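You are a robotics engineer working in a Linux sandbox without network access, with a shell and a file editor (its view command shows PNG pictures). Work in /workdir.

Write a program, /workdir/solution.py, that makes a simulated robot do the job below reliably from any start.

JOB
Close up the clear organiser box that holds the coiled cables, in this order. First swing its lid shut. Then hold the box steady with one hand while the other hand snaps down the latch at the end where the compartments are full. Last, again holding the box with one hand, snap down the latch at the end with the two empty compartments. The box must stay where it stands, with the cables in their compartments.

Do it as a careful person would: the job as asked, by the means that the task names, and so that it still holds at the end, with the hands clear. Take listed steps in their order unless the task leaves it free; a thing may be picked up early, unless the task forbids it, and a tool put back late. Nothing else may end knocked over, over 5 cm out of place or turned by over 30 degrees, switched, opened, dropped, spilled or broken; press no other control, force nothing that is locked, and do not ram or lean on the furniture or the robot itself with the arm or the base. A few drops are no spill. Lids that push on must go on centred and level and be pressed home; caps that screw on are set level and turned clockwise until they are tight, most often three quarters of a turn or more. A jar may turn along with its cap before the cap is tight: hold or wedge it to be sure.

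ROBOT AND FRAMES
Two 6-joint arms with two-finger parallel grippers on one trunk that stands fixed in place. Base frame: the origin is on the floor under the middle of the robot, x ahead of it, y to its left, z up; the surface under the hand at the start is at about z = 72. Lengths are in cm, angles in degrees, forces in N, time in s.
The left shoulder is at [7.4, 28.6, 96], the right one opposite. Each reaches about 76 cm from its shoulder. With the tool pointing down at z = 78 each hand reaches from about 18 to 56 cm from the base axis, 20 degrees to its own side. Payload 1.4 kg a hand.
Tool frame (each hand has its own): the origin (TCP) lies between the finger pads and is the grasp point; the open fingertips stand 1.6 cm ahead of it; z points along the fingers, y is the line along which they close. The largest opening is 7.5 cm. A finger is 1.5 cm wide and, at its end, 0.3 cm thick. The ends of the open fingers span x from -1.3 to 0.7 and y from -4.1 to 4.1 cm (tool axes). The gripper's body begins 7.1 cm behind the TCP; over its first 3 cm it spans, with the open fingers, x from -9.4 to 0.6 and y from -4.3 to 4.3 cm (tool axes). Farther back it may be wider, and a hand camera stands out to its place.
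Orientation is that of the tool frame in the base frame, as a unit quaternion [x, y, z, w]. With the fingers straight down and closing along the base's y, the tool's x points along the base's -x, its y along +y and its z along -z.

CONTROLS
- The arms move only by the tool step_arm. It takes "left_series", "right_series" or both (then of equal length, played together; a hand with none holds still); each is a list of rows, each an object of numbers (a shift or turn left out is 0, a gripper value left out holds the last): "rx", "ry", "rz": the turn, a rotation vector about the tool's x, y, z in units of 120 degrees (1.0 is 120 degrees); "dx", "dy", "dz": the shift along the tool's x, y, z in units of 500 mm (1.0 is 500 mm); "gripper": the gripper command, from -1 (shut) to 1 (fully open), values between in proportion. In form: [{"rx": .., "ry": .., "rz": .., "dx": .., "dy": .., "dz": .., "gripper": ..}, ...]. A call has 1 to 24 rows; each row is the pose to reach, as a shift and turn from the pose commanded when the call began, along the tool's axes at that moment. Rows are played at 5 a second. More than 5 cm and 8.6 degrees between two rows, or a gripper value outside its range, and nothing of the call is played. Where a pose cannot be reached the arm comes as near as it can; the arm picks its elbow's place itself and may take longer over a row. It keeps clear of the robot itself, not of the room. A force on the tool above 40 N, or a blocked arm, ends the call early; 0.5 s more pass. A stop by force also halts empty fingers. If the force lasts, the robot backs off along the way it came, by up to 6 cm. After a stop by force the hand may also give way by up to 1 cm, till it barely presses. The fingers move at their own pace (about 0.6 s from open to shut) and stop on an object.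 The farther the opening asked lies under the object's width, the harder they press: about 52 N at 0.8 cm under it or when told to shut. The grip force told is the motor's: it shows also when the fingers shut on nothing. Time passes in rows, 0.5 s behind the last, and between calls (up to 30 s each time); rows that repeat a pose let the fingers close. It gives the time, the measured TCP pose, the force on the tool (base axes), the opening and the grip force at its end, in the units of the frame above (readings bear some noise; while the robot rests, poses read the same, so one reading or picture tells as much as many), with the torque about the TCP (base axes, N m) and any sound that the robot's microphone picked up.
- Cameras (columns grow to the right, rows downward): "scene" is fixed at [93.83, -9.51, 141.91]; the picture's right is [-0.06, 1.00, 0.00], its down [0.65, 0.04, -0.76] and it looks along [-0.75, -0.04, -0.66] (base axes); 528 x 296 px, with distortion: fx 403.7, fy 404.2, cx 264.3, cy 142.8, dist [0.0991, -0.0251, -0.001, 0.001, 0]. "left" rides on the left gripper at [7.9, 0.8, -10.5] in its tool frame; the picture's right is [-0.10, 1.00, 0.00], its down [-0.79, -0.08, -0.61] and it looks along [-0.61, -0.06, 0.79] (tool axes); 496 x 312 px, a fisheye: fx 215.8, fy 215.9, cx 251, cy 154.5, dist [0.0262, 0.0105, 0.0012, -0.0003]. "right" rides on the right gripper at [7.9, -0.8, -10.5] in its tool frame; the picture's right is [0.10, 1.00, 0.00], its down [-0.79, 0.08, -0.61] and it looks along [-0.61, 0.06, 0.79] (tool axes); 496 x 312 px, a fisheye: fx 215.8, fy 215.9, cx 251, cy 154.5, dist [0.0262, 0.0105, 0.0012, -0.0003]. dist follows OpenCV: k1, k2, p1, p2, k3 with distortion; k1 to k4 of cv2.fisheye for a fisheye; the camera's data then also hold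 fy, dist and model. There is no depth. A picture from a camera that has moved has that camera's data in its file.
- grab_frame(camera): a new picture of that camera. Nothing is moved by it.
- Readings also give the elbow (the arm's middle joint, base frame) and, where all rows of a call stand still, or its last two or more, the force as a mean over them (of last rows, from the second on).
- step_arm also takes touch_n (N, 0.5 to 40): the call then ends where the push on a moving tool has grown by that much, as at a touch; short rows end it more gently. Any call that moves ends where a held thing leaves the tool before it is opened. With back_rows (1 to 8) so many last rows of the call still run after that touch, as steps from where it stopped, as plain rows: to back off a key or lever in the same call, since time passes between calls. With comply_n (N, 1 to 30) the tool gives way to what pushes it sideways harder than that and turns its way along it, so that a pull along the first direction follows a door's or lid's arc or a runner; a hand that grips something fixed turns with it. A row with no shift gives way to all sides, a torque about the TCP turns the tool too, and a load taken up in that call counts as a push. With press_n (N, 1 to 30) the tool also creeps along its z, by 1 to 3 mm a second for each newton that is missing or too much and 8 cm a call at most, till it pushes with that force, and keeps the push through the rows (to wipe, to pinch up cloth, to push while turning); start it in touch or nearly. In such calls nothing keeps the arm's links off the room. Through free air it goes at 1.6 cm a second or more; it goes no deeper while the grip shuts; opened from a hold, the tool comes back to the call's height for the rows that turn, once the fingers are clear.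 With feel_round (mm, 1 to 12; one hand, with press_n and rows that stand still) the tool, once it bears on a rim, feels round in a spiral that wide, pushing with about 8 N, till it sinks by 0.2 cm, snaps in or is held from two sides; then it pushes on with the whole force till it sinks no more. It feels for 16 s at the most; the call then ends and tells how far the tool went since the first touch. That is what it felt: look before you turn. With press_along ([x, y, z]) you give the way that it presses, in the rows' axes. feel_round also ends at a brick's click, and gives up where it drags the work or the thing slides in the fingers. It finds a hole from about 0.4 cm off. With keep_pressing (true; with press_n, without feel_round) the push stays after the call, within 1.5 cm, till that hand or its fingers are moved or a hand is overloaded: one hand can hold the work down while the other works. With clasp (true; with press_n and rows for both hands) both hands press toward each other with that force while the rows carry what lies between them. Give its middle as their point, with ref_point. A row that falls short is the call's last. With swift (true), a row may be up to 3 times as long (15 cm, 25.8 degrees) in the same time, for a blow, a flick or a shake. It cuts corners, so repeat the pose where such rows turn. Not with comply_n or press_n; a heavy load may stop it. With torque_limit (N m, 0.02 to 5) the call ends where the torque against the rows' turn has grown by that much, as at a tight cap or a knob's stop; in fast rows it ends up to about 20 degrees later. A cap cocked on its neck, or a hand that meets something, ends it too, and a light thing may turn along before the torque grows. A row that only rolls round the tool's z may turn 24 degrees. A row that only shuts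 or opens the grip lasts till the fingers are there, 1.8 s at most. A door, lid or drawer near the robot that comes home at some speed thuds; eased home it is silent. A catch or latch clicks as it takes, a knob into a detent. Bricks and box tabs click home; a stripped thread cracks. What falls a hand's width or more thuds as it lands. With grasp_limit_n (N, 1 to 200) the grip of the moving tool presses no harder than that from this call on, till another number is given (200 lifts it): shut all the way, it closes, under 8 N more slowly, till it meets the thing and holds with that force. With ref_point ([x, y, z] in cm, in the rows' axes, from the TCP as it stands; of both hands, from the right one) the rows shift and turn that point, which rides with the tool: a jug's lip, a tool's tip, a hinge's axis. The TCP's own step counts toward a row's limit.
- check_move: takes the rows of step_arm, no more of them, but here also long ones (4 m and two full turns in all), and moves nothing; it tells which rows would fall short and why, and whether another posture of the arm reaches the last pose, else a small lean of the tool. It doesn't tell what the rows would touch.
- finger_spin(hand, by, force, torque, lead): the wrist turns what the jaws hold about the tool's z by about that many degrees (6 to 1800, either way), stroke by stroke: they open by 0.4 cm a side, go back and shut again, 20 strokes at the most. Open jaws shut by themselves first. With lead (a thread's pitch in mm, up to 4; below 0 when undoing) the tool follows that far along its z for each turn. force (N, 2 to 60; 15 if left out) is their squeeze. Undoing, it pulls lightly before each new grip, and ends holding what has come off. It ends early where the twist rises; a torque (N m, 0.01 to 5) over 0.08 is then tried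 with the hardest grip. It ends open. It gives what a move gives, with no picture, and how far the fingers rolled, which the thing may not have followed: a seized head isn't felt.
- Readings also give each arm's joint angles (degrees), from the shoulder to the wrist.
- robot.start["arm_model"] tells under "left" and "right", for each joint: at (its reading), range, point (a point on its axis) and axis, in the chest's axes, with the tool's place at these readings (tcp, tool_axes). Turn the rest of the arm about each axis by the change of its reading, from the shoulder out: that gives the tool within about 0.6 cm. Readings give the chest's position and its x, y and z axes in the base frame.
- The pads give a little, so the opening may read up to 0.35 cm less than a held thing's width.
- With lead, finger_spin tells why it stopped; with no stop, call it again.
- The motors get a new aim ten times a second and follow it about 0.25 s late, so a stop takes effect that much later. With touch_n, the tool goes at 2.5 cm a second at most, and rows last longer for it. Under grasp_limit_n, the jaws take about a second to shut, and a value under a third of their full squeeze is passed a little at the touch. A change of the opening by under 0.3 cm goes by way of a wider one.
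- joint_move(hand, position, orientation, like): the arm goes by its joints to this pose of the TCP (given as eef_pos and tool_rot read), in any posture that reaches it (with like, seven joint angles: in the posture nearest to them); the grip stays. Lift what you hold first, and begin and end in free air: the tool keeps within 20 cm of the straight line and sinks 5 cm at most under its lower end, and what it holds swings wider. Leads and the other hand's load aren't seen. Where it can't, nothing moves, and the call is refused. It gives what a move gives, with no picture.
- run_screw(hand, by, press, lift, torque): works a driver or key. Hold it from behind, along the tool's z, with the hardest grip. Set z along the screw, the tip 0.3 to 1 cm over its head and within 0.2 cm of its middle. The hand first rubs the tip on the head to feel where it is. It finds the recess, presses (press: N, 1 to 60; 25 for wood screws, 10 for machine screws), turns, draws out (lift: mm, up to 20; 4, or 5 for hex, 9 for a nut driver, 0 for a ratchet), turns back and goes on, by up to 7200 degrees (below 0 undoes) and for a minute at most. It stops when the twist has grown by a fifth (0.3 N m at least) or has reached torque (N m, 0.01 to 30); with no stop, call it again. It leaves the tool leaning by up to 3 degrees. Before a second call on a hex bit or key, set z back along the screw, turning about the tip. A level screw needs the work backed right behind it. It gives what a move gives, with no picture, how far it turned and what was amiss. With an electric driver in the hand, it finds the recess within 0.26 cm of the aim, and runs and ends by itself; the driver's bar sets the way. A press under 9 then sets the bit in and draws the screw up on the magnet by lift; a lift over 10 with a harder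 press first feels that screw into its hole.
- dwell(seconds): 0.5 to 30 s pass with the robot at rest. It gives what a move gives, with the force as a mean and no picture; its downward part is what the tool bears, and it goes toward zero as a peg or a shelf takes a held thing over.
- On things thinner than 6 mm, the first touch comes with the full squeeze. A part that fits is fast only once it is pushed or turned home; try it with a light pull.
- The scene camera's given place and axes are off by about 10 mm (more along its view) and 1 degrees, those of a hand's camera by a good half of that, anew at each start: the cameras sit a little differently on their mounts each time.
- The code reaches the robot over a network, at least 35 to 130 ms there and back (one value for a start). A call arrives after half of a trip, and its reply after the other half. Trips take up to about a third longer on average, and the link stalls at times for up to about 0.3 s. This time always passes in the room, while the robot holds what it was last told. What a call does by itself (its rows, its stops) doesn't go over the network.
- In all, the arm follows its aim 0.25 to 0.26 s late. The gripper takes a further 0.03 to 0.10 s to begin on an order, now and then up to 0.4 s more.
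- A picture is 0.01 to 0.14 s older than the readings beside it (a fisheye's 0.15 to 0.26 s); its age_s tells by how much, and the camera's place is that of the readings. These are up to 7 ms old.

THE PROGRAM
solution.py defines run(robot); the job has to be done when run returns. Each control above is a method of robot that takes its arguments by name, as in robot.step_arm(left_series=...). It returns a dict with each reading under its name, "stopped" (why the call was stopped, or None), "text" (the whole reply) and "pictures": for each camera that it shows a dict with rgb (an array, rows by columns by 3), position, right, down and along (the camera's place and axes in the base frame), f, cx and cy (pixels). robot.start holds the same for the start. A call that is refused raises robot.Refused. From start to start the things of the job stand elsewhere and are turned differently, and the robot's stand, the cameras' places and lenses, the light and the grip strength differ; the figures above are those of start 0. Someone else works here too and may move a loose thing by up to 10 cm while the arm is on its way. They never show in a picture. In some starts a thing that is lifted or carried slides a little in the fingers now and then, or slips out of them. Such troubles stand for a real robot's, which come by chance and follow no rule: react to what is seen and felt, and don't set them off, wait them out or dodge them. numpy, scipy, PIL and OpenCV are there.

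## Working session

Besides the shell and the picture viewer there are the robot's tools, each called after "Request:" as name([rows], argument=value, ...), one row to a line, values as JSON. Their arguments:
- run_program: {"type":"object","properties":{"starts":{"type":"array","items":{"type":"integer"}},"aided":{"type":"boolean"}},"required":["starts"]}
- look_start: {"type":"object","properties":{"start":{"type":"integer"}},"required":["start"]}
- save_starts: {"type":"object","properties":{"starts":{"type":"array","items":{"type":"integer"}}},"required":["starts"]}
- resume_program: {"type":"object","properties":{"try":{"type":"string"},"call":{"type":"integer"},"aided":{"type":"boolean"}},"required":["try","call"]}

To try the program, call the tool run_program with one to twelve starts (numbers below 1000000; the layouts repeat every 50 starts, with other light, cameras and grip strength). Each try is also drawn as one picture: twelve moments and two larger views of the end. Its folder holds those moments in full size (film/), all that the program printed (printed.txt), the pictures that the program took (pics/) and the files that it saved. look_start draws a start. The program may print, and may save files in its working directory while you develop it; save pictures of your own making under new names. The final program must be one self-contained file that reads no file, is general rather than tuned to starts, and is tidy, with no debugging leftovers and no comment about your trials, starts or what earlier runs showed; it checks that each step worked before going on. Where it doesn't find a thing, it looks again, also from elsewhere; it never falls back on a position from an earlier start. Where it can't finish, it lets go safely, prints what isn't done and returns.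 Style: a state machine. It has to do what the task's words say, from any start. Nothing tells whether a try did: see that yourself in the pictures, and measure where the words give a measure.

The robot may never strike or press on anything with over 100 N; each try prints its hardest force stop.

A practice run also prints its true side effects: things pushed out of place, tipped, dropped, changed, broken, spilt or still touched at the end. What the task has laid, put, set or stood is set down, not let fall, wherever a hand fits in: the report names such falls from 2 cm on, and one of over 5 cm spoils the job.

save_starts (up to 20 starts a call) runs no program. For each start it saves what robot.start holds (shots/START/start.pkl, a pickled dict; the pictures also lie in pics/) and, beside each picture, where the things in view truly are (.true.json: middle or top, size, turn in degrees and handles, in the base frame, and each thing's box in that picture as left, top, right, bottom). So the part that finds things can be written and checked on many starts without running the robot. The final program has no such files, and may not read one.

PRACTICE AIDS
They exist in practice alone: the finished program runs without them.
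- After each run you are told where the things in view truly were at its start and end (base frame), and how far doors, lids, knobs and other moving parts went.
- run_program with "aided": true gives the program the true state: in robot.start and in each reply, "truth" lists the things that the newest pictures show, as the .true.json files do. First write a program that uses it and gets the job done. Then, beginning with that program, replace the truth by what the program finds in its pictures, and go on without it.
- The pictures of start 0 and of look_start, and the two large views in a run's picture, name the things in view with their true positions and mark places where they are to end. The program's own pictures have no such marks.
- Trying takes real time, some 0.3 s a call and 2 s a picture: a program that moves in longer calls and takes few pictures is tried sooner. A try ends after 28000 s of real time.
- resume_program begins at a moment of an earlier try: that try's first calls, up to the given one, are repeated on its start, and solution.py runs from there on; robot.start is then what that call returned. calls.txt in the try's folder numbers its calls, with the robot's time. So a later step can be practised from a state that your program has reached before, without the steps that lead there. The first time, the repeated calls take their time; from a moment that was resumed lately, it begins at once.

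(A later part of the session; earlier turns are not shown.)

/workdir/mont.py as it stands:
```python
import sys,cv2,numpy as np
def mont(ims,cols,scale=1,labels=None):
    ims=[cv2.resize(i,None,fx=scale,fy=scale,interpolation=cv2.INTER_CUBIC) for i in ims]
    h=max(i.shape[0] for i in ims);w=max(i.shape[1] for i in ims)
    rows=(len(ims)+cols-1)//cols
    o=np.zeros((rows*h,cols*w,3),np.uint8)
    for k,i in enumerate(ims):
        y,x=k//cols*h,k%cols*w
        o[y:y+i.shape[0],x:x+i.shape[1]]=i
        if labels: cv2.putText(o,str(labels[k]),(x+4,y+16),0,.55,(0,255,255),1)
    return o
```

View /workdir/v/a.png

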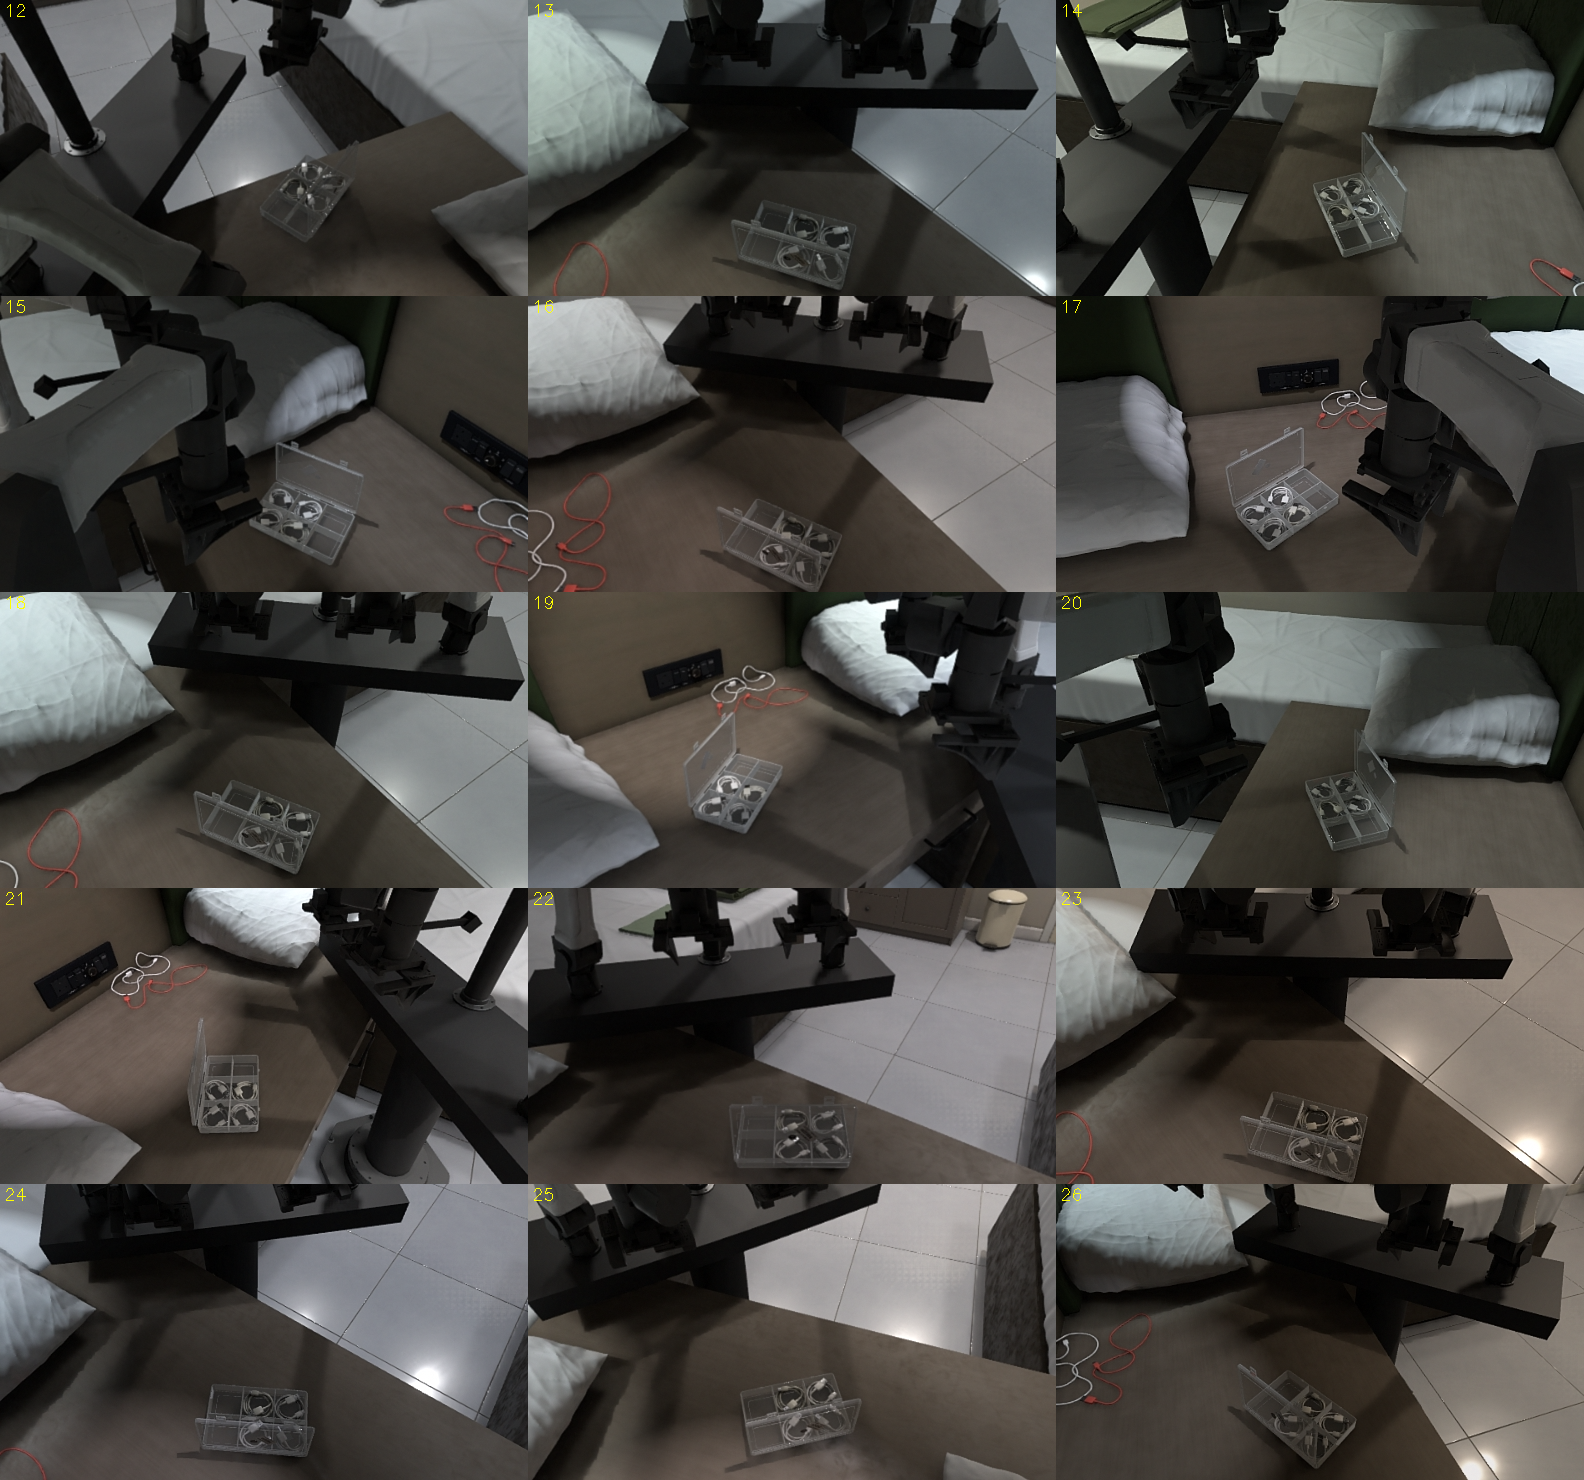

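View /workdir/v/b.png

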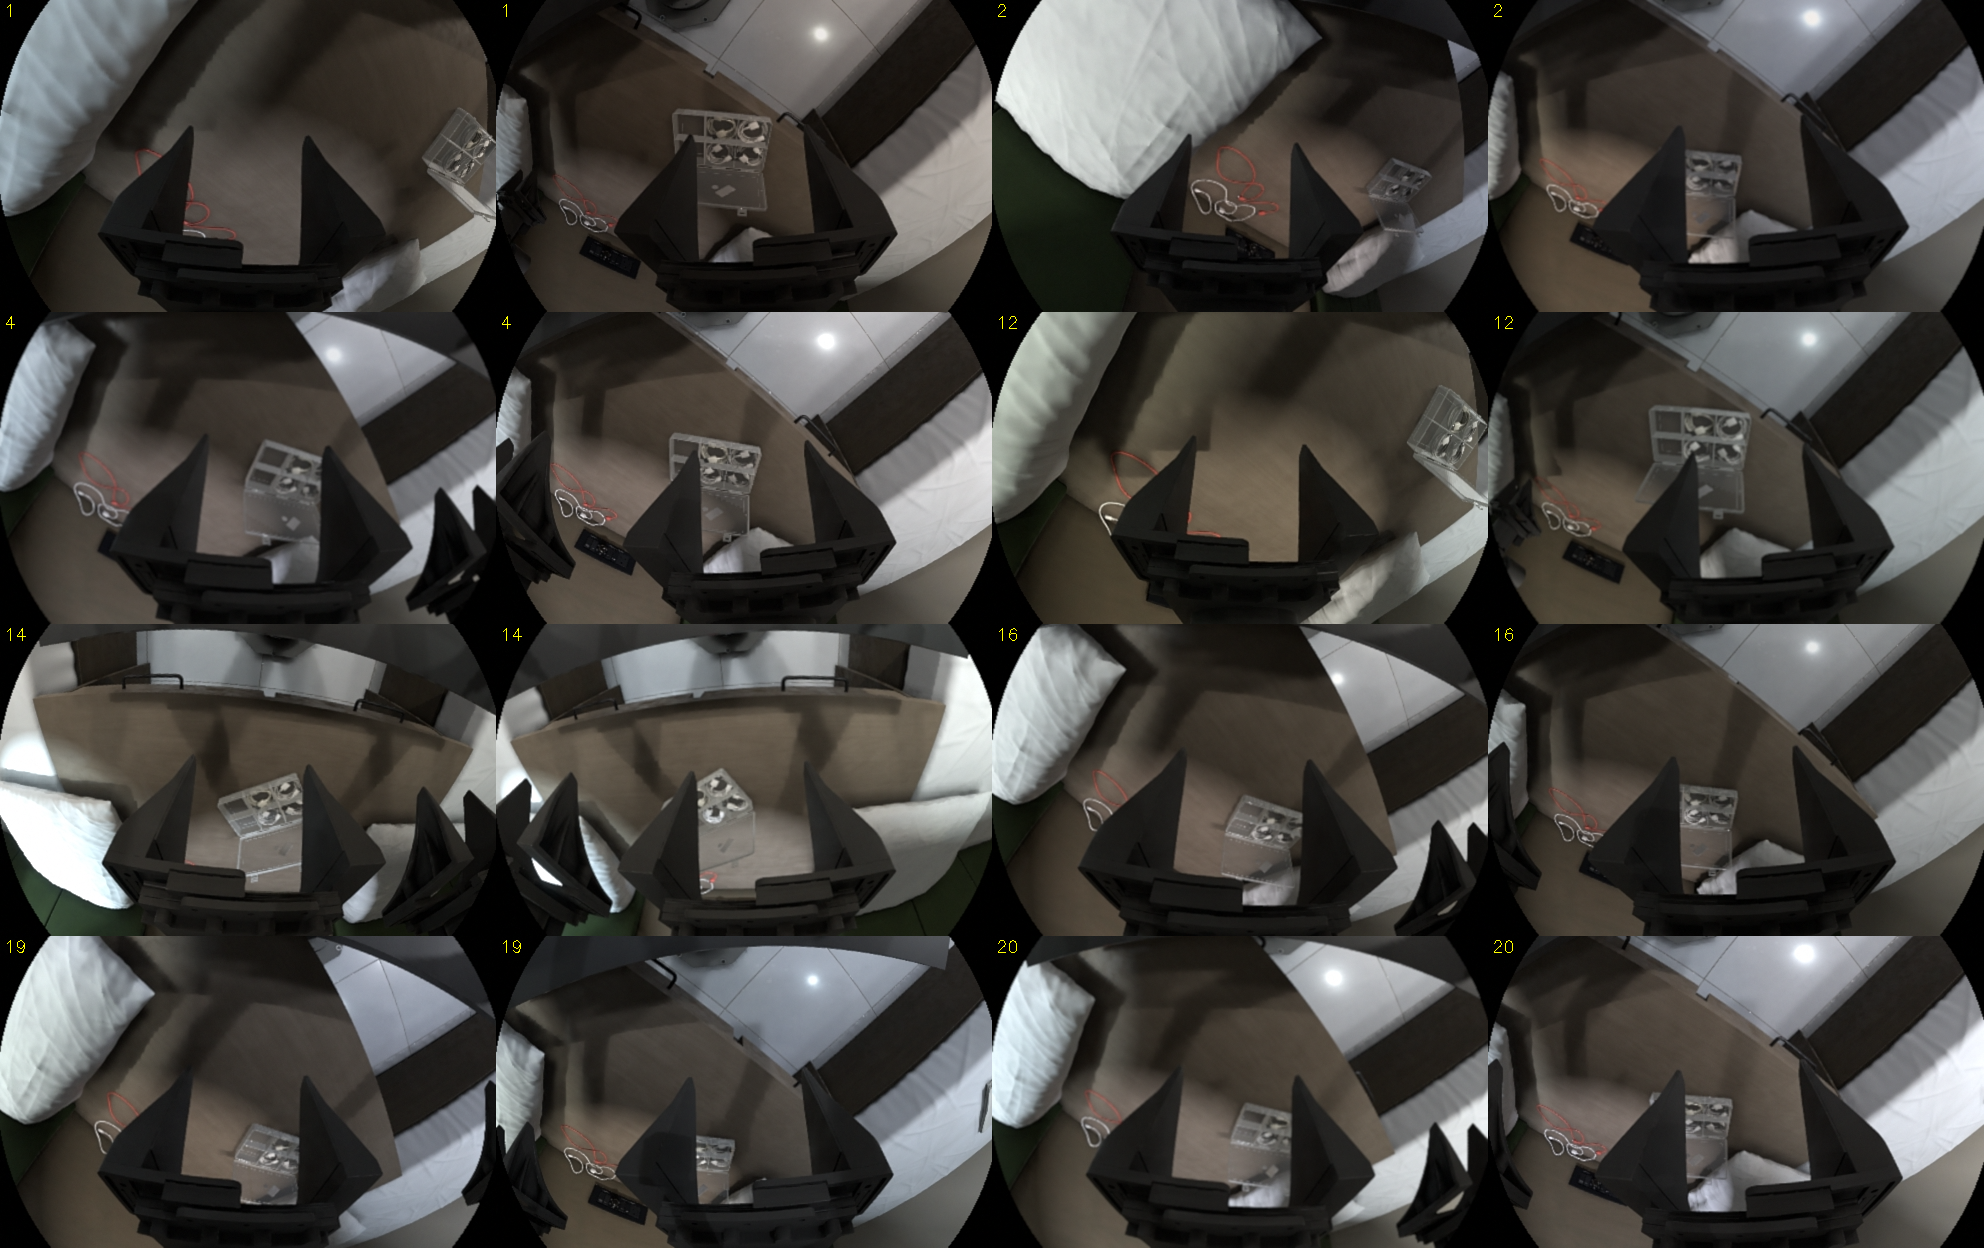

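```bash
cd /workdir; cat > kin.py <<'E'
import numpy as np,pickle
from scipy.spatial.transform import Rotation as Rot
def rotv(v): return Rot.from_rotvec(v).as_matrix()
def pose(R,p):
    T=np.eye(4);T[:3,:3]=R;T[:3,3]=p;return T
class Arm:
    def __init__(s,start,hand):
        m=start['arm_model'][hand];idx=[0,1,3,4,5,6]
        s.at=np.radians(np.array(m['at'])[idx]);s.rng=np.radians(np.array(m['range'])[idx])
        c=np.array(start['chest position']);A=np.array(start['chest axes']).T
        s.pt=np.array(m['point'])[idx]@A.T+c;s.ax=np.array(m['axis'])[idx]@A.T
        s.ax/=np.linalg.norm(s.ax,axis=1)[:,None]
        s.T0=pose(Rot.from_matrix(A@np.array(m['tool_axes']).T).as_matrix(),A@np.array(m['tcp'])+c)
    def fk(s,q,full=False):
        T=np.eye(4);P=[];A=[]
        for i in range(6):
            P.append(T[:3,:3]@s.pt[i]+T[:3,3]);A.append(T[:3,:3]@s.ax[i])
            R=rotv(s.ax[i]*(q[i]-s.at[i]));T=T@pose(R,s.pt[i]-R@s.pt[i])
        T=T@s.T0
        return (T,np.array(P),np.array(A)) if full else T
    def ik(s,T,q=None,n=60):
        q=np.array(s.at if q is None else q)
        for _ in range(n):
            F,P,A=s.fk(q,True)
            e=np.r_[T[:3,3]-F[:3,3],20*Rot.from_matrix(T[:3,:3]@F[:3,:3].T).as_rotvec()]
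            if np.linalg.norm(e)<.01:break
            J=np.vstack([np.cross(A,F[:3,3]-P).T,20*A.T])
            d=J.T@np.linalg.solve(J@J.T+1.0*np.eye(6),e)
            d*=min(1,.4/abs(d).max())
            q=np.clip(q+d,s.rng[:,0],s.rng[:,1])
        return q,np.linalg.norm(e)
def tool(az,tilt,roll=0):
    R0=np.diag([-1.,1,-1])
    return Rot.from_euler('z',az,degrees=True).as_matrix()@Rot.from_euler('y',-tilt,degrees=True).as_matrix()@R0@Rot.from_euler('z',roll,degrees=True).as_matrix()
if __name__=='__main__':
    st=pickle.load(open('shots/0/start.pkl','rb'))
    a=Arm(st,'right')
    for z in [74,78,88,95]:
      for tilt in [0,15,30,45,60,75,90]:
        ok=[]
        q=None
        for r in range(15,80):
            q,e=a.ik(pose(tool(0,tilt),[6+r,-30,z]),q)
            if e<.05: ok.append(r)
        print(z,tilt,ok[:1],ok[-1:])
E
python3 kin.py
```

```text
74 0 [15] [49]
74 15 [15] [55]
74 30 [19] [61]
74 45 [25] [67]
74 60 [34] [71]
74 75 [47] [74]
74 90 [59] [74]
78 0 [15] [48]
78 15 [15] [55]
78 30 [18] [61]
78 45 [25] [67]
78 60 [29] [72]
78 75 [44] [75]
78 90 [57] [75]
88 0 [15] [46]
88 15 [15] [53]
88 30 [15] [59]
88 45 [15] [66]
88 60 [24] [71]
88 75 [33] [75]
88 90 [] []
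95 0 [15] [41]
95 15 [15] [50]
95 30 [15] [56]
95 45 [15] [63]
95 60 [16] [70]
95 75 [22] [74]
95 90 [] []
```

```bash
cd /workdir; cat > devlib.py <<'E'
import cv2,json,time
from scipy.spatial.transform import Slerp
def interp(A,B,s):
    d=Rot.from_matrix(A[:3,:3].T@B[:3,:3]).as_rotvec()
    return pose(A[:3,:3]@rotv(d*s),A[:3,3]+(B[:3,3]-A[:3,3])*s)
def row(A,B,g=None):
    D=np.linalg.inv(A)@B;r=np.degrees(Rot.from_matrix(D[:3,:3]).as_rotvec())/120;t=D[:3,3]/50
    o=dict(rx=r[0],ry=r[1],rz=r[2],dx=t[0],dy=t[1],dz=t[2])
    o={k:float(v) for k,v in o.items()}
    if g is not None:o['gripper']=float(g)
    return o
class Dev:
    def __init__(s,robot):
        s.r=robot;s.last=robot.start;s.n=0;s.log=[]
        s.truth={}
        s.upd(robot.start)
        s.cmd={h:s.meas(h) for h in('left','right')}
    def upd(s,rep):
        if 'left_eef_pos' in rep: s.last=rep
        for t in rep.get('truth',[]) or []: s.truth[t['name']]=t
    def meas(s,h): return pose(Rot.from_quat(s.last[h+'_tool_rot']).as_matrix(),s.last[h+'_eef_pos'])
    def move(s,h,T,g=None,step=3.,hold=1,verbose=True,**kw):
        A=s.cmd[h]
        ang=np.degrees(np.linalg.norm(Rot.from_matrix(A[:3,:3].T@T[:3,:3]).as_rotvec()))
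        n=int(max(1,np.ceil(np.linalg.norm(T[:3,3]-A[:3,3])/step),np.ceil(ang/7)))
        P=[interp(A,T,(i+1)/n) for i in range(n)]+[T]*hold
        return s.path(h,P,g,verbose,**kw)
    def path(s,h,P,g=None,verbose=True,**kw):
        while P:
            C,P=P[:24],P[24:]
            rep=s.r.step_arm(**{h+'_series':[row(s.cmd[h],X,g) for X in C]},**kw)
            s.upd(rep);s.cmd[h]=C[-1]
            M=s.meas(h)
            if verbose: print('move',h,'t',rep['t'],'cmd',np.round(C[-1][:3,3],2),'err',np.round(M[:3,3]-C[-1][:3,3],2),'rot',np.round(np.degrees(Rot.from_matrix(M[:3,:3]@C[-1][:3,:3].T).as_rotvec()),1),'F',rep[h+'_wrist_force'],'w',rep[h+'_gripper_width'],'stop',rep['stopped'],rep.get('sound',''),list(rep.get('pictures',{})))
            if rep['stopped']:
                print(rep['text']);s.cmd[h]=M;break
        return rep
    def snap(s,cam,tag=''):
        rep=s.r.grab_frame(camera=cam);s.upd(rep)
        p=rep['pictures'][cam]
        pickle.dump(dict(pic=p,truth=dict(s.truth),read={k:v for k,v in s.last.items() if k not in('pictures','truth')},cam=cam,tag=tag),open(f'snap_{s.n:03d}_{cam}_{tag}.pkl','wb'));s.n+=1
        return p
E
cat > ex1.py <<'E'
def run(robot):
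    d=Dev(robot)
    print(type(robot.start['truth']))
    b=d.truth['clear organiser box'];l=d.truth['organiser box lid']
    c=np.array(b['centre']);c[2]=72
    az=b['yaw']+90
    Rb=Rot.from_euler('z',az,degrees=True).as_matrix()
    def W(x,y,z): return c+Rb@np.array([x,y,z])
    h='right'
    rep=d.move(h,pose(tool(az+20,10),W(-5,-8,24)),g=1)
    print(rep['text']);print(rep.keys())
    r=robot.grab_frame(camera='right');print(r['text'],r.keys())
    d.snap(h,'a')
    d.move(h,pose(tool(az+20,20),W(-2,0,20)));d.snap(h,'b')
    d.move(h,pose(tool(az+20,30),W(2,-3,19)));d.snap(h,'c')
    d.move(h,pose(tool(az+20,45),W(3,-5.5,16)));d.snap(h,'d')
    d.move(h,pose(tool(az+20,30),W(-6,-3,12)));d.snap(h,'e')
    d.move(h,pose(tool(az+10,25),W(-8,-5.5,5)));d.snap(h,'f')
    d.move(h,pose(tool(az+10,10),W(-2,-3,8)));d.snap(h,'g')
    d.move(h,pose(tool(az+60,25),W(-2,-12,18)));d.snap(h,'h')
    d.move(h,pose(tool(az+80,35),W(6,-8,19)));d.snap(h,'i')
    d.snap('scene','z')
E
cat kin.py | sed '/^if __name__/,$d' > k0.py; cat k0.py devlib.py ex1.py > solution.py
```

```text
(no output)
```

Request:
run_program(starts=[0], aided=true)

```text
start 0: the program ran to its end; ended at 16 s after 20 calls; force stops 0; side effects: none; picture: runs/003_start0/film.png
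truly, at the start (base frame, cm): organiser box lid middle [53.7, -16.9, 81.3], turned to 86.3 degrees (shut 0.0, open 200.0); clear organiser box middle [46.9, -15.1, 73.3], turned -105.0 degrees; coiled ivory cable small plug middle [41.5, -14.5, 73.6], turned 160.0 degrees; coiled ivory cable wide plug middle [45.6, -15.2, 73.5], turned -172.0 degrees; coiled ivory cable middle [44.0, -14.1, 72.7]; back middle coiled white cable wide plug middle [48.7, -16.1, 73.4], turned 26.0 degrees; back middle coiled white cable middle [50.3, -16.2, 72.7]; front left coiled white cable wide plug middle [44.4, -7.4, 73.4], turned 17.0 degrees; back middle coiled white cable small plug middle [51.7, -14.3, 73.5], turned 29.0 degrees; front left coiled white cable middle [45.9, -8.1, 72.7]; back left coiled white cable wide plug middle [51.6, -11.0, 73.4], turned 113.0 degrees; front left coiled white cable small plug middle [47.8, -6.5, 73.4], turned 17.0 degrees; back left coiled white cable small plug middle [50.7, -7.5, 73.5], turned 111.0 degrees; back left coiled white cable middle [52.1, -9.2, 72.7]; right bench drawer middle [24.5, -31.3, 59.3], slid to 0.0 (shut 0.0, open 36.0)
truly, at the end (base frame, cm): organiser box lid middle [59.3, -18.5, 73.1], turned to 188.4 degrees (shut 0.0, open 200.0); clear organiser box middle [46.5, -15.0, 73.3], turned -105.0 degrees; right organiser box latch middle [64.9, -25.8, 72.4], turned to 81.5 degrees (shut 0.0, open 110.0); back middle coiled white cable wide plug middle [48.4, -16.0, 73.4], turned 27.0 degrees; back middle coiled white cable middle [49.9, -16.1, 72.7]; back middle coiled white cable small plug middle [51.6, -14.4, 73.3], turned 19.0 degrees; coiled ivory cable wide plug middle [45.2, -15.1, 73.5], turned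 -172.0 degrees; coiled ivory cable middle [43.6, -14.0, 72.7]; back left coiled white cable wide plug middle [51.2, -10.9, 73.4], turned 114.0 degrees; coiled ivory cable small plug middle [41.1, -14.4, 73.4], turned 160.0 degrees; back left coiled white cable middle [51.7, -9.1, 72.7]; back left coiled white cable small plug middle [50.3, -7.3, 73.4], turned 108.0 degrees; front left coiled white cable middle [45.6, -8.0, 72.7]; front left coiled white cable wide plug middle [44.0, -7.4, 73.4], turned 19.0 degrees; front left coiled white cable small plug middle [47.6, -6.5, 73.4], turned 13.0 degrees; red cable middle [62.0, -51.6, 72.2]
truly, parts that move: organiser box lid turns from 0 (shut) to 200 (open) degrees: 86.3 at the start, 86.3 to 188.4 on the way, 188.4 at the end; right bench drawer slides from 0 (shut) to 360 (open) mm: 0 at the start, 0 to 0 on the way, 0 at the end; right organiser box latch turns from 0 (shut) to 110 (open) degrees: 88 at the start, 81.5 to 88 on the way, 81.5 at the end
<class 'list'>
move right t 1.7 cmd [ 40.   -21.53  96.  ] err [-0.05 -0.03  0.44] rot [ 0.3 -0.4  0.1] F [-1.3, -0.8, 0.2] w 7.48 stop None  []
t: 1.7
left_eef_pos: [26.8, 4.56, 101.97]
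left_tool_rot: [0.001, 1.0, -0.005, 0.0]
left_wrist_force: [0.1, 0.2, 0.4]
left_moment: [0.0, -0.01, 0.01]
left_gripper_width: 7.51
left_finger_force: 0.0
left_joint angles: [45.1, 19.8, 0.0, 72.1, 87.6, 89.6, 44.9]
left_elbow: [13.76, 22.52, 120.53]
right_eef_pos: [39.95, -21.56, 96.44]
right_tool_rot: [-0.044, 0.995, 0.006, 0.091]
right_wrist_force: [-1.3, -0.8, 0.2]
right_moment: [0.04, -0.01, 0.03]
right_gripper_width: 7.48
right_finger_force: 0.1
right_joint angles: [13.5, 17.0, 0.0, 87.6, 65.0, 91.3, 8.4]
right_elbow: [15.38, -27.72, 121.2]
right joints allow a turn about the tool's z of: [110.0, -130.0]
chest position: [-0.01, -0.01, 96.0]
chest axes: [[1.0, 0.0, 0.0], [0.0, 1.0, 0.0], [0.0, 0.0, 1.0]]
dict_keys(['stopped', 'text', 't', 'left_eef_pos', 'left_tool_rot', 'left_wrist_force', 'left_moment', 'left_gripper_width', 'left_finger_force', 'left_joint angles', 'left_elbow', 'right_eef_pos', 'right_tool_rot', 'right_wrist_force', 'right_moment', 'right_gripper_width', 'right_finger_force', 'right_joint angles', 'right_elbow', "right joints allow a turn about the tool's z of", 'chest position', 'chest axes', 'truth', 'pictures'])
taken dict_keys(['stopped', 'text', 'taken', 'truth', 'pictures'])
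move right t 3.5 cmd [ 44.97 -14.58  92.  ] err [-0.29 -0.31  0.14] rot [0.1 0.6 0.4] F [-4.6, -2.1, -1.7] w 7.48 stop None  []
move right t 4.9 cmd [ 48.06 -18.52  91.  ] err [-0.09  0.04 -0.36] rot [ 0.   0.7 -0.2] F [-0.7, 0.9, -0.7] w 7.48 stop None  []
move right t 6.4 cmd [ 48.37 -21.19  88.  ] err [ 0.05  0.12 -0.48] rot [-0.   0.9  0.1] F [4.6, 1.3, -0.4] w 7.48 stop None  []
move right t 8.1 cmd [ 40.33 -16.44  84.  ] err [0.59 0.09 0.5 ] rot [ 0.4 -1.1  0.4] F [-0.1, -0.5, 2.8] w 7.48 stop None  []
move right t 9.7 cmd [ 37.75 -18.34  77.  ] err [0.11 0.21 0.36] rot [ 0.2 -0.1  0.8] F [0.0, -0.6, 2.2] w 7.48 stop None  []
move right t 11.2 cmd [ 44.19 -17.48  80.  ] err [-0.16  0.    0.33] rot [-0.3 -0.4 -0.1] F [-5.1, -0.8, 0.9] w 7.48 stop None  []
move right t 13.7 cmd [ 41.86 -26.17  90.  ] err [ 0.16  0.   -0.14] rot [-0.3  0.3 -0.3] F [-0.6, 0.4, -0.6] w 7.48 stop None  []
move right t 15.6 cmd [ 50.63 -24.38  91.  ] err [-0.15 -0.09  0.3 ] rot [-0.4 -0.3 -0.3] F [-4.1, 0.3, -0.6] w 7.48 stop None  []
```

```bash
cd /workdir; ls -R runs/003_start0; cat runs/003_start0/calls.txt | cut -c1-200; cat > show.py <<'E'
import sys,glob,pickle
from mont import *
run=sys.argv[1];sel=sys.argv[2].split(',') if len(sys.argv)>2 and sys.argv[2]!='all' else None
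cols=int(sys.argv[3]) if len(sys.argv)>3 else 3;sc=float(sys.argv[4]) if len(sys.argv)>4 else 1
fs=sorted(glob.glob(f'runs/{run}*/**/snap_*.pkl',recursive=True))
if sel: fs=[f for f in fs if str(int(f.split('snap_')[1][:3])) in sel]
ims=[(255*(pickle.load(open(f,'rb'))['pic']['rgb'][:,:,::-1]/255.)**.75).astype(np.uint8) for f in fs]
cv2.imwrite('v/a.png',mont(ims,cols,sc,[f.split('/')[1][:3]+' '+f.split('snap_')[1][:-4] for f in fs]))
E
python3 show.py 003 all 3 1.25
```

```text
runs/003_start0:
calls.txt
film
film.png
pics
printed.txt
snap_000_right_a.pkl
snap_001_right_b.pkl
snap_002_right_c.pkl
snap_003_right_d.pkl
snap_004_right_e.pkl
snap_005_right_f.pkl
snap_006_right_g.pkl
snap_007_right_h.pkl
snap_008_right_i.pkl
snap_009_scene_z.pkl
solution.py

runs/003_start0/film:
00_0s.png
01_0s.png
02_6s.png
03_6s.png
04_6s.png
05_14s.png
06_14s.png
07_16s.png
08_16s.png
09_16s.png
10_16s.png
11_16s.png

runs/003_start0/pics:
000_left.json
000_left.png
000_right.json
000_right.png
000_scene.json
000_scene.png
002_right.json
002_right.png
003_right.json
003_right.png
005_right.json
005_right.png
007_right.json
007_right.png
010_right.json
010_right.png
012_right.json
012_right.png
014_right.json
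014_right.png
016_right.json
016_right.png
019_right.json
019_right.png
021_right.json
021_right.png
022_scene.json
022_scene.png
1 1.7 s step_arm
2 1.8 s grab_frame
3 1.9 s grab_frame
4 3.5 s step_arm
5 3.6 s grab_frame
6 4.9 s step_arm
7 5.0 s grab_frame
8 6.4 s step_arm
9 6.5 s grab_frame
10 8.1 s step_arm
11 8.2 s grab_frame
12 9.7 s step_arm
13 9.8 s grab_frame
14 11.2 s step_arm
15 11.3 s grab_frame
16 13.7 s step_arm
17 14.0 s grab_frame
18 15.6 s step_arm
19 15.8 s grab_frame
20 15.9 s grab_frame
```

View /workdir/v/a.png

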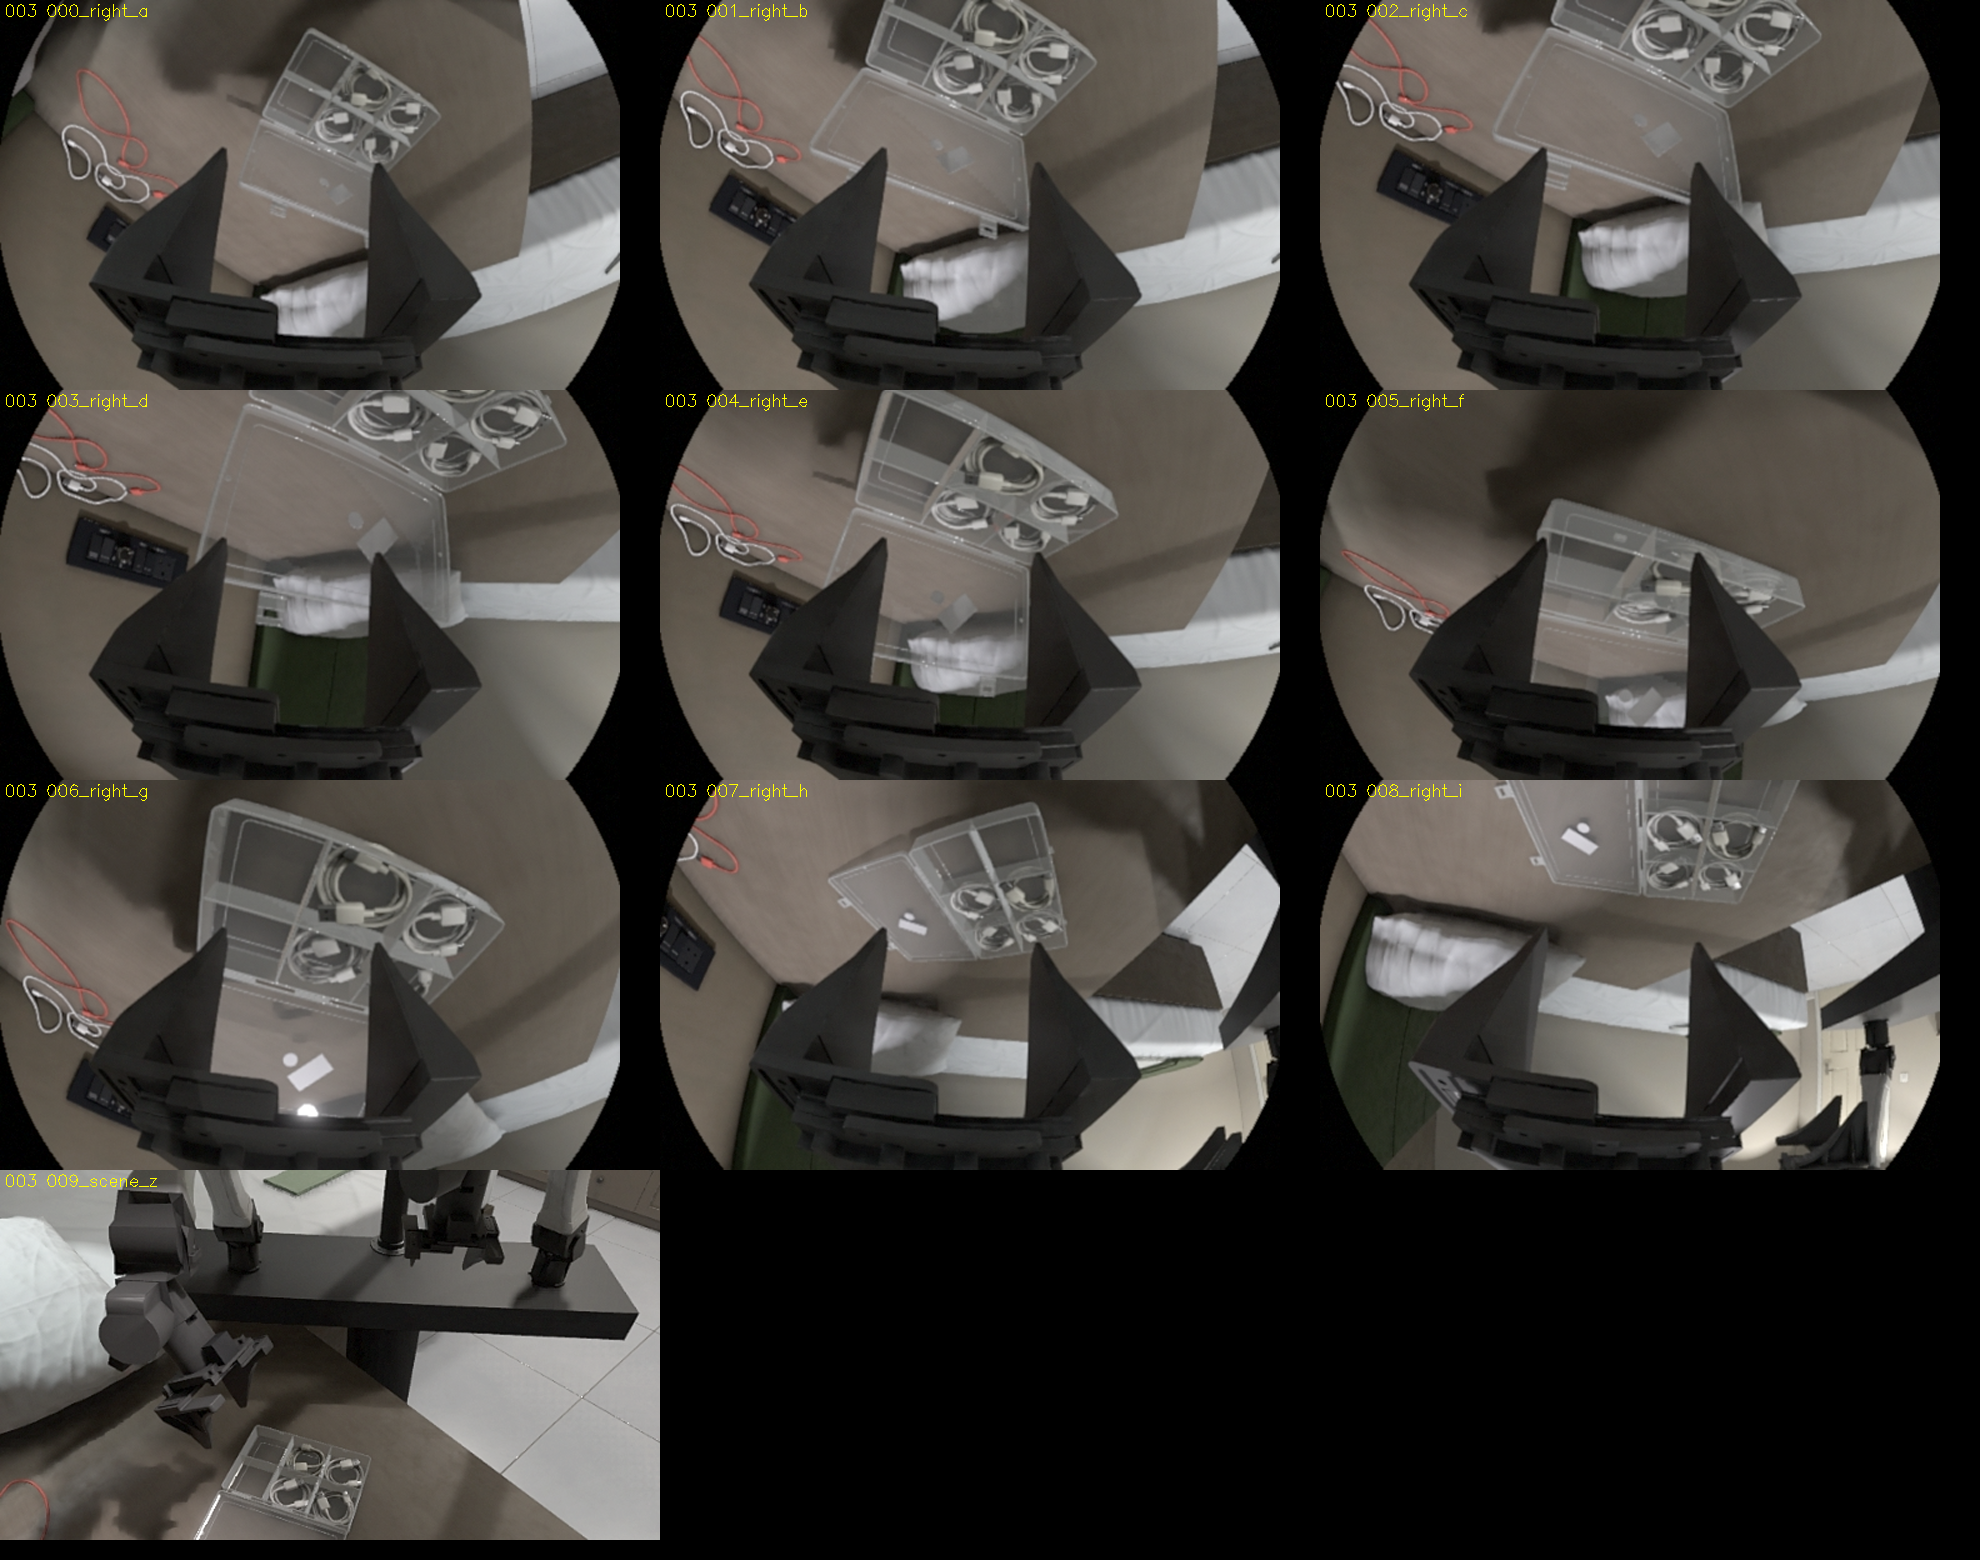

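View /workdir/runs/003_start0/film.png

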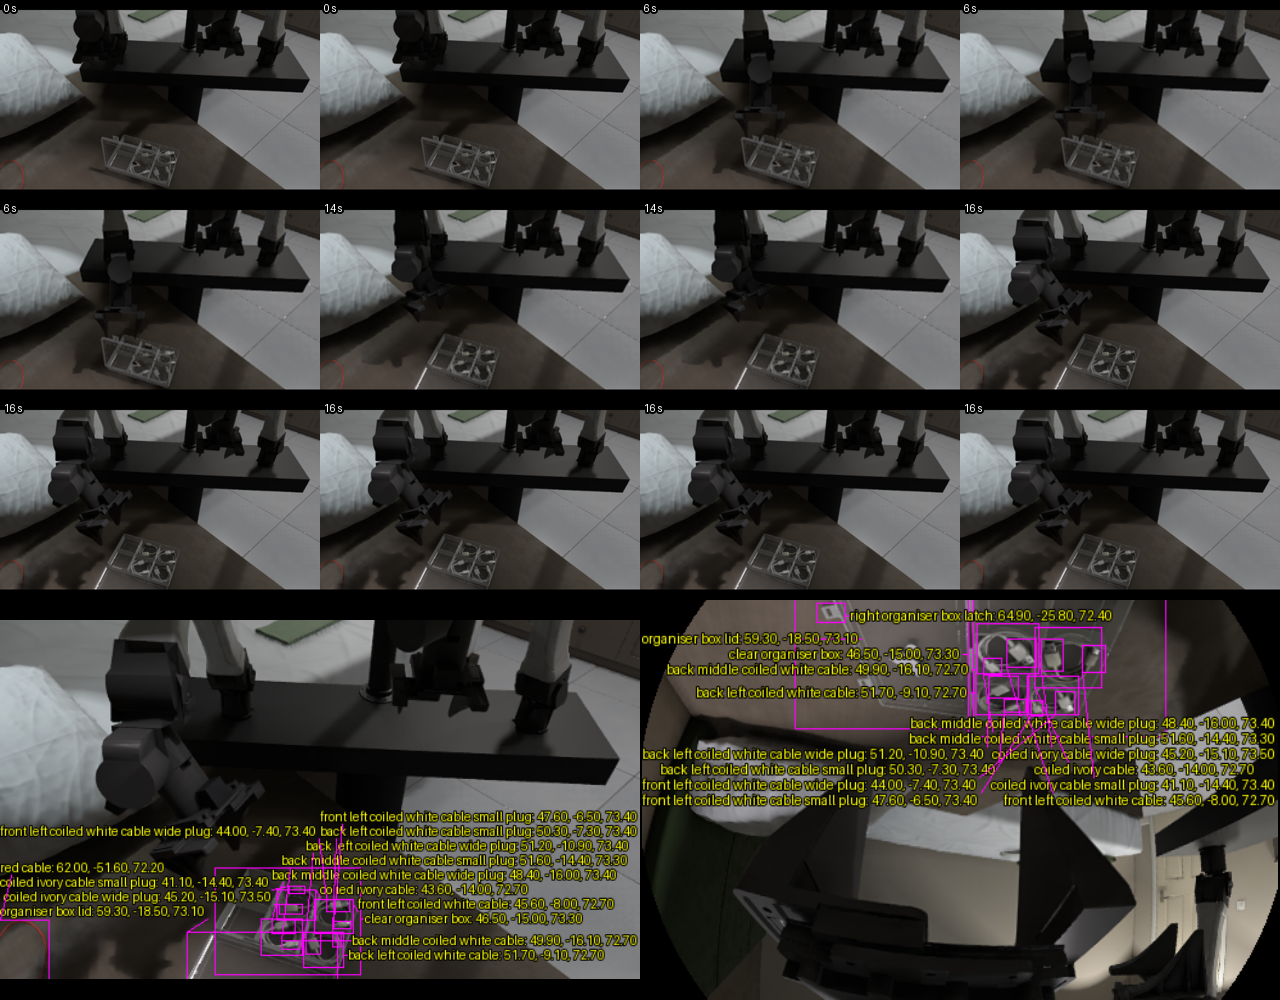

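```bash
cd /workdir; python3 -c "
import pickle,glob
for f in sorted(glob.glob('runs/003*/snap*.pkl')):
    d=pickle.load(open(f,'rb'))
    print(f)
    for n,t in d['truth'].items():
        if 'organiser' in n: print('  ',t)
"; python3 - <<'E'
import pickle,cv2,glob
from mont import *
L=lambda i:(255*(pickle.load(open(glob.glob(f'runs/003*/snap_00{i}*.pkl')[0],'rb'))['pic']['rgb'][:,:,::-1]/255.)**.8).astype(np.uint8)
cv2.imwrite('v/a.png',mont([L(3)[110:220,160:320],L(1)[110:220,200:360],L(6)[0:110,150:310],L(6)[30:140,260:420],L(5)[70:180,160:320],L(8)[0:110,120:280]],2,5.5))
E
```

```text
runs/003_start0/snap_000_right_a.pkl
   {'name': 'organiser box lid', 'centre': [53.7, -16.9, 81.3], 'handles': [[53.0, -16.7, 87.7]], 'moves': 'turns', 'axis': [0.26, 0.97, 0.0], 'pivot': [53.5, -16.9, 74.7], 'now': 86.3, 'shut_open': [0.0, 200.0]}
   {'name': 'clear organiser box', 'centre': [46.9, -15.1, 73.3], 'size': [20.3, 13.2, 2.7], 'yaw': -105.0, 'tilt': 0, 'foot_top_z': [72.0, 74.7]}
runs/003_start0/snap_001_right_b.pkl
   {'name': 'organiser box lid', 'centre': [53.7, -16.9, 81.3], 'handles': [[53.0, -16.7, 87.7]], 'moves': 'turns', 'axis': [0.26, 0.97, 0.0], 'pivot': [53.5, -16.9, 74.7], 'now': 86.3, 'shut_open': [0.0, 200.0]}
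   {'name': 'clear organiser box', 'centre': [46.9, -15.1, 73.3], 'size': [20.3, 13.2, 2.7], 'yaw': -105.0, 'tilt': 0, 'foot_top_z': [72.0, 74.7]}
runs/003_start0/snap_002_right_c.pkl
   {'name': 'organiser box lid', 'centre': [53.7, -16.9, 81.3], 'handles': [[53.0, -16.7, 87.7]], 'moves': 'turns', 'axis': [0.26, 0.97, 0.0], 'pivot': [53.5, -16.9, 74.7], 'now': 86.3, 'shut_open': [0.0, 200.0]}
   {'name': 'clear organiser box', 'centre': [46.9, -15.1, 73.3], 'size': [20.3, 13.2, 2.7], 'yaw': -105.0, 'tilt': 0, 'foot_top_z': [72.0, 74.7]}
   {'name': 'right organiser box latch', 'centre': [51.5, -22.1, 88.7], 'handles': [[51.5, -22.1, 89.4]], 'moves': 'turns', 'axis': [0.26, 0.97, 0.0], 'pivot': [51.6, -22.1, 87.9], 'now': 88.0, 'shut_open': [0.0, 110.0]}
runs/003_start0/snap_003_right_d.pkl
   {'name': 'organiser box lid', 'centre': [53.7, -16.9, 81.3], 'handles': [[53.0, -16.7, 87.7]], 'moves': 'turns', 'axis': [0.26, 0.97, 0.0], 'pivot': [53.5, -16.9, 74.7], 'now': 86.3, 'shut_open': [0.0, 200.0]}
   {'name': 'clear organiser box', 'centre': [46.9, -15.1, 73.3], 'size': [20.3, 13.2, 2.7], 'yaw': -105.0, 'tilt': 0, 'foot_top_z': [72.0, 74.7]}
   {'name': 'right organiser box latch', 'centre': [51.5, -22.1, 88.7], 'handles': [[51.5, -22.1, 89.4]], 'moves': 'turns', 'axis': [0.26, 0.97, 0.0], 'pivot': [51.6, -22.1, 87.9], 'now': 88.0, 'shut_open': [0.0, 110.0]}
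runs/003_start0/snap_004_right_e.pkl
   {'name': 'organiser box lid', 'centre': [53.7, -16.9, 81.3], 'handles': [[53.0, -16.7, 87.7]], 'moves': 'turns', 'axis': [0.26, 0.97, 0.0], 'pivot': [53.5, -16.9, 74.7], 'now': 86.3, 'shut_open': [0.0, 200.0]}
   {'name': 'clear organiser box', 'centre': [46.9, -15.1, 73.3], 'size': [20.3, 13.2, 2.7], 'yaw': -105.0, 'tilt': 0, 'foot_top_z': [72.0, 74.7]}
   {'name': 'right organiser box latch', 'centre': [51.5, -22.1, 88.7], 'handles': [[51.5, -22.1, 89.4]], 'moves': 'turns', 'axis': [0.26, 0.97, 0.0], 'pivot': [51.6, -22.1, 87.9], 'now': 88.0, 'shut_open': [0.0, 110.0]}
runs/003_start0/snap_005_right_f.pkl
   {'name': 'organiser box lid', 'centre': [53.7, -16.9, 81.3], 'handles': [[53.0, -16.7, 87.7]], 'moves': 'turns', 'axis': [0.26, 0.97, 0.0], 'pivot': [53.5, -16.9, 74.7], 'now': 86.3, 'shut_open': [0.0, 200.0]}
   {'name': 'clear organiser box', 'centre': [46.9, -15.1, 73.3], 'size': [20.3, 13.2, 2.7], 'yaw': -105.0, 'tilt': 0, 'foot_top_z': [72.0, 74.7]}
   {'name': 'right organiser box latch', 'centre': [51.5, -22.1, 88.7], 'handles': [[51.5, -22.1, 89.4]], 'moves': 'turns', 'axis': [0.26, 0.97, 0.0], 'pivot': [51.6, -22.1, 87.9], 'now': 88.0, 'shut_open': [0.0, 110.0]}
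runs/003_start0/snap_006_right_g.pkl
   {'name': 'organiser box lid', 'centre': [59.6, -18.5, 75.4], 'handles': [[65.6, -20.1, 76.9]], 'moves': 'turns', 'axis': [0.26, 0.97, 0.0], 'pivot': [53.2, -16.8, 74.7], 'now': 168.6, 'shut_open': [0.0, 200.0]}
   {'name': 'clear organiser box', 'centre': [46.7, -15.0, 73.3], 'size': [20.3, 13.2, 2.7], 'yaw': -105.0, 'tilt': 0, 'foot_top_z': [72.0, 74.7]}
   {'name': 'right organiser box latch', 'centre': [51.5, -22.1, 88.7], 'handles': [[51.5, -22.1, 89.4]], 'moves': 'turns', 'axis': [0.26, 0.97, 0.0], 'pivot': [51.6, -22.1, 87.9], 'now': 88.0, 'shut_open': [0.0, 110.0]}
runs/003_start0/snap_007_right_h.pkl
   {'name': 'organiser box lid', 'centre': [59.3, -18.5, 73.1], 'handles': [[65.4, -20.1, 72.4]], 'moves': 'turns', 'axis': [0.26, 0.96, 0.0], 'pivot': [53.1, -16.8, 74.7], 'now': 188.4, 'shut_open': [0.0, 200.0]}
   {'name': 'clear organiser box', 'centre': [46.5, -15.0, 73.3], 'size': [20.3, 13.2, 2.7], 'yaw': -105.0, 'tilt': 0, 'foot_top_z': [72.0, 74.7]}
   {'name': 'right organiser box latch', 'centre': [51.5, -22.1, 88.7], 'handles': [[51.5, -22.1, 89.4]], 'moves': 'turns', 'axis': [0.26, 0.97, 0.0], 'pivot': [51.6, -22.1, 87.9], 'now': 88.0, 'shut_open': [0.0, 110.0]}
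runs/003_start0/snap_008_right_i.pkl
   {'name': 'organiser box lid', 'centre': [59.3, -18.5, 73.1], 'handles': [[65.4, -20.1, 72.4]], 'moves': 'turns', 'axis': [0.26, 0.96, 0.0], 'pivot': [53.1, -16.8, 74.7], 'now': 188.4, 'shut_open': [0.0, 200.0]}
   {'name': 'clear organiser box', 'centre': [46.5, -15.0, 73.3], 'size': [20.3, 13.2, 2.7], 'yaw': -105.0, 'tilt': 0, 'foot_top_z': [72.0, 74.7]}
   {'name': 'right organiser box latch', 'centre': [64.9, -25.8, 72.4], 'handles': [[65.6, -26.0, 72.3]], 'moves': 'turns', 'axis': [0.26, 0.96, 0.0], 'pivot': [64.2, -25.6, 72.4], 'now': 81.5, 'shut_open': [0.0, 110.0]}
runs/003_start0/snap_009_scene_z.pkl
   {'name': 'organiser box lid', 'centre': [59.3, -18.5, 73.1], 'handles': [[65.4, -20.1, 72.4]], 'moves': 'turns', 'axis': [0.26, 0.96, 0.0], 'pivot': [53.1, -16.8, 74.7], 'now': 188.4, 'shut_open': [0.0, 200.0]}
   {'name': 'clear organiser box', 'centre': [46.5, -15.0, 73.3], 'size': [20.3, 13.2, 2.7], 'yaw': -105.0, 'tilt': 0, 'foot_top_z': [72.0, 74.7]}
   {'name': 'right organiser box latch', 'centre': [64.9, -25.8, 72.4], 'handles': [[65.6, -26.0, 72.3]], 'moves': 'turns', 'axis': [0.26, 0.96, 0.0], 'pivot': [64.2, -25.6, 72.4], 'now': 81.5, 'shut_open': [0.0, 110.0]}
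```

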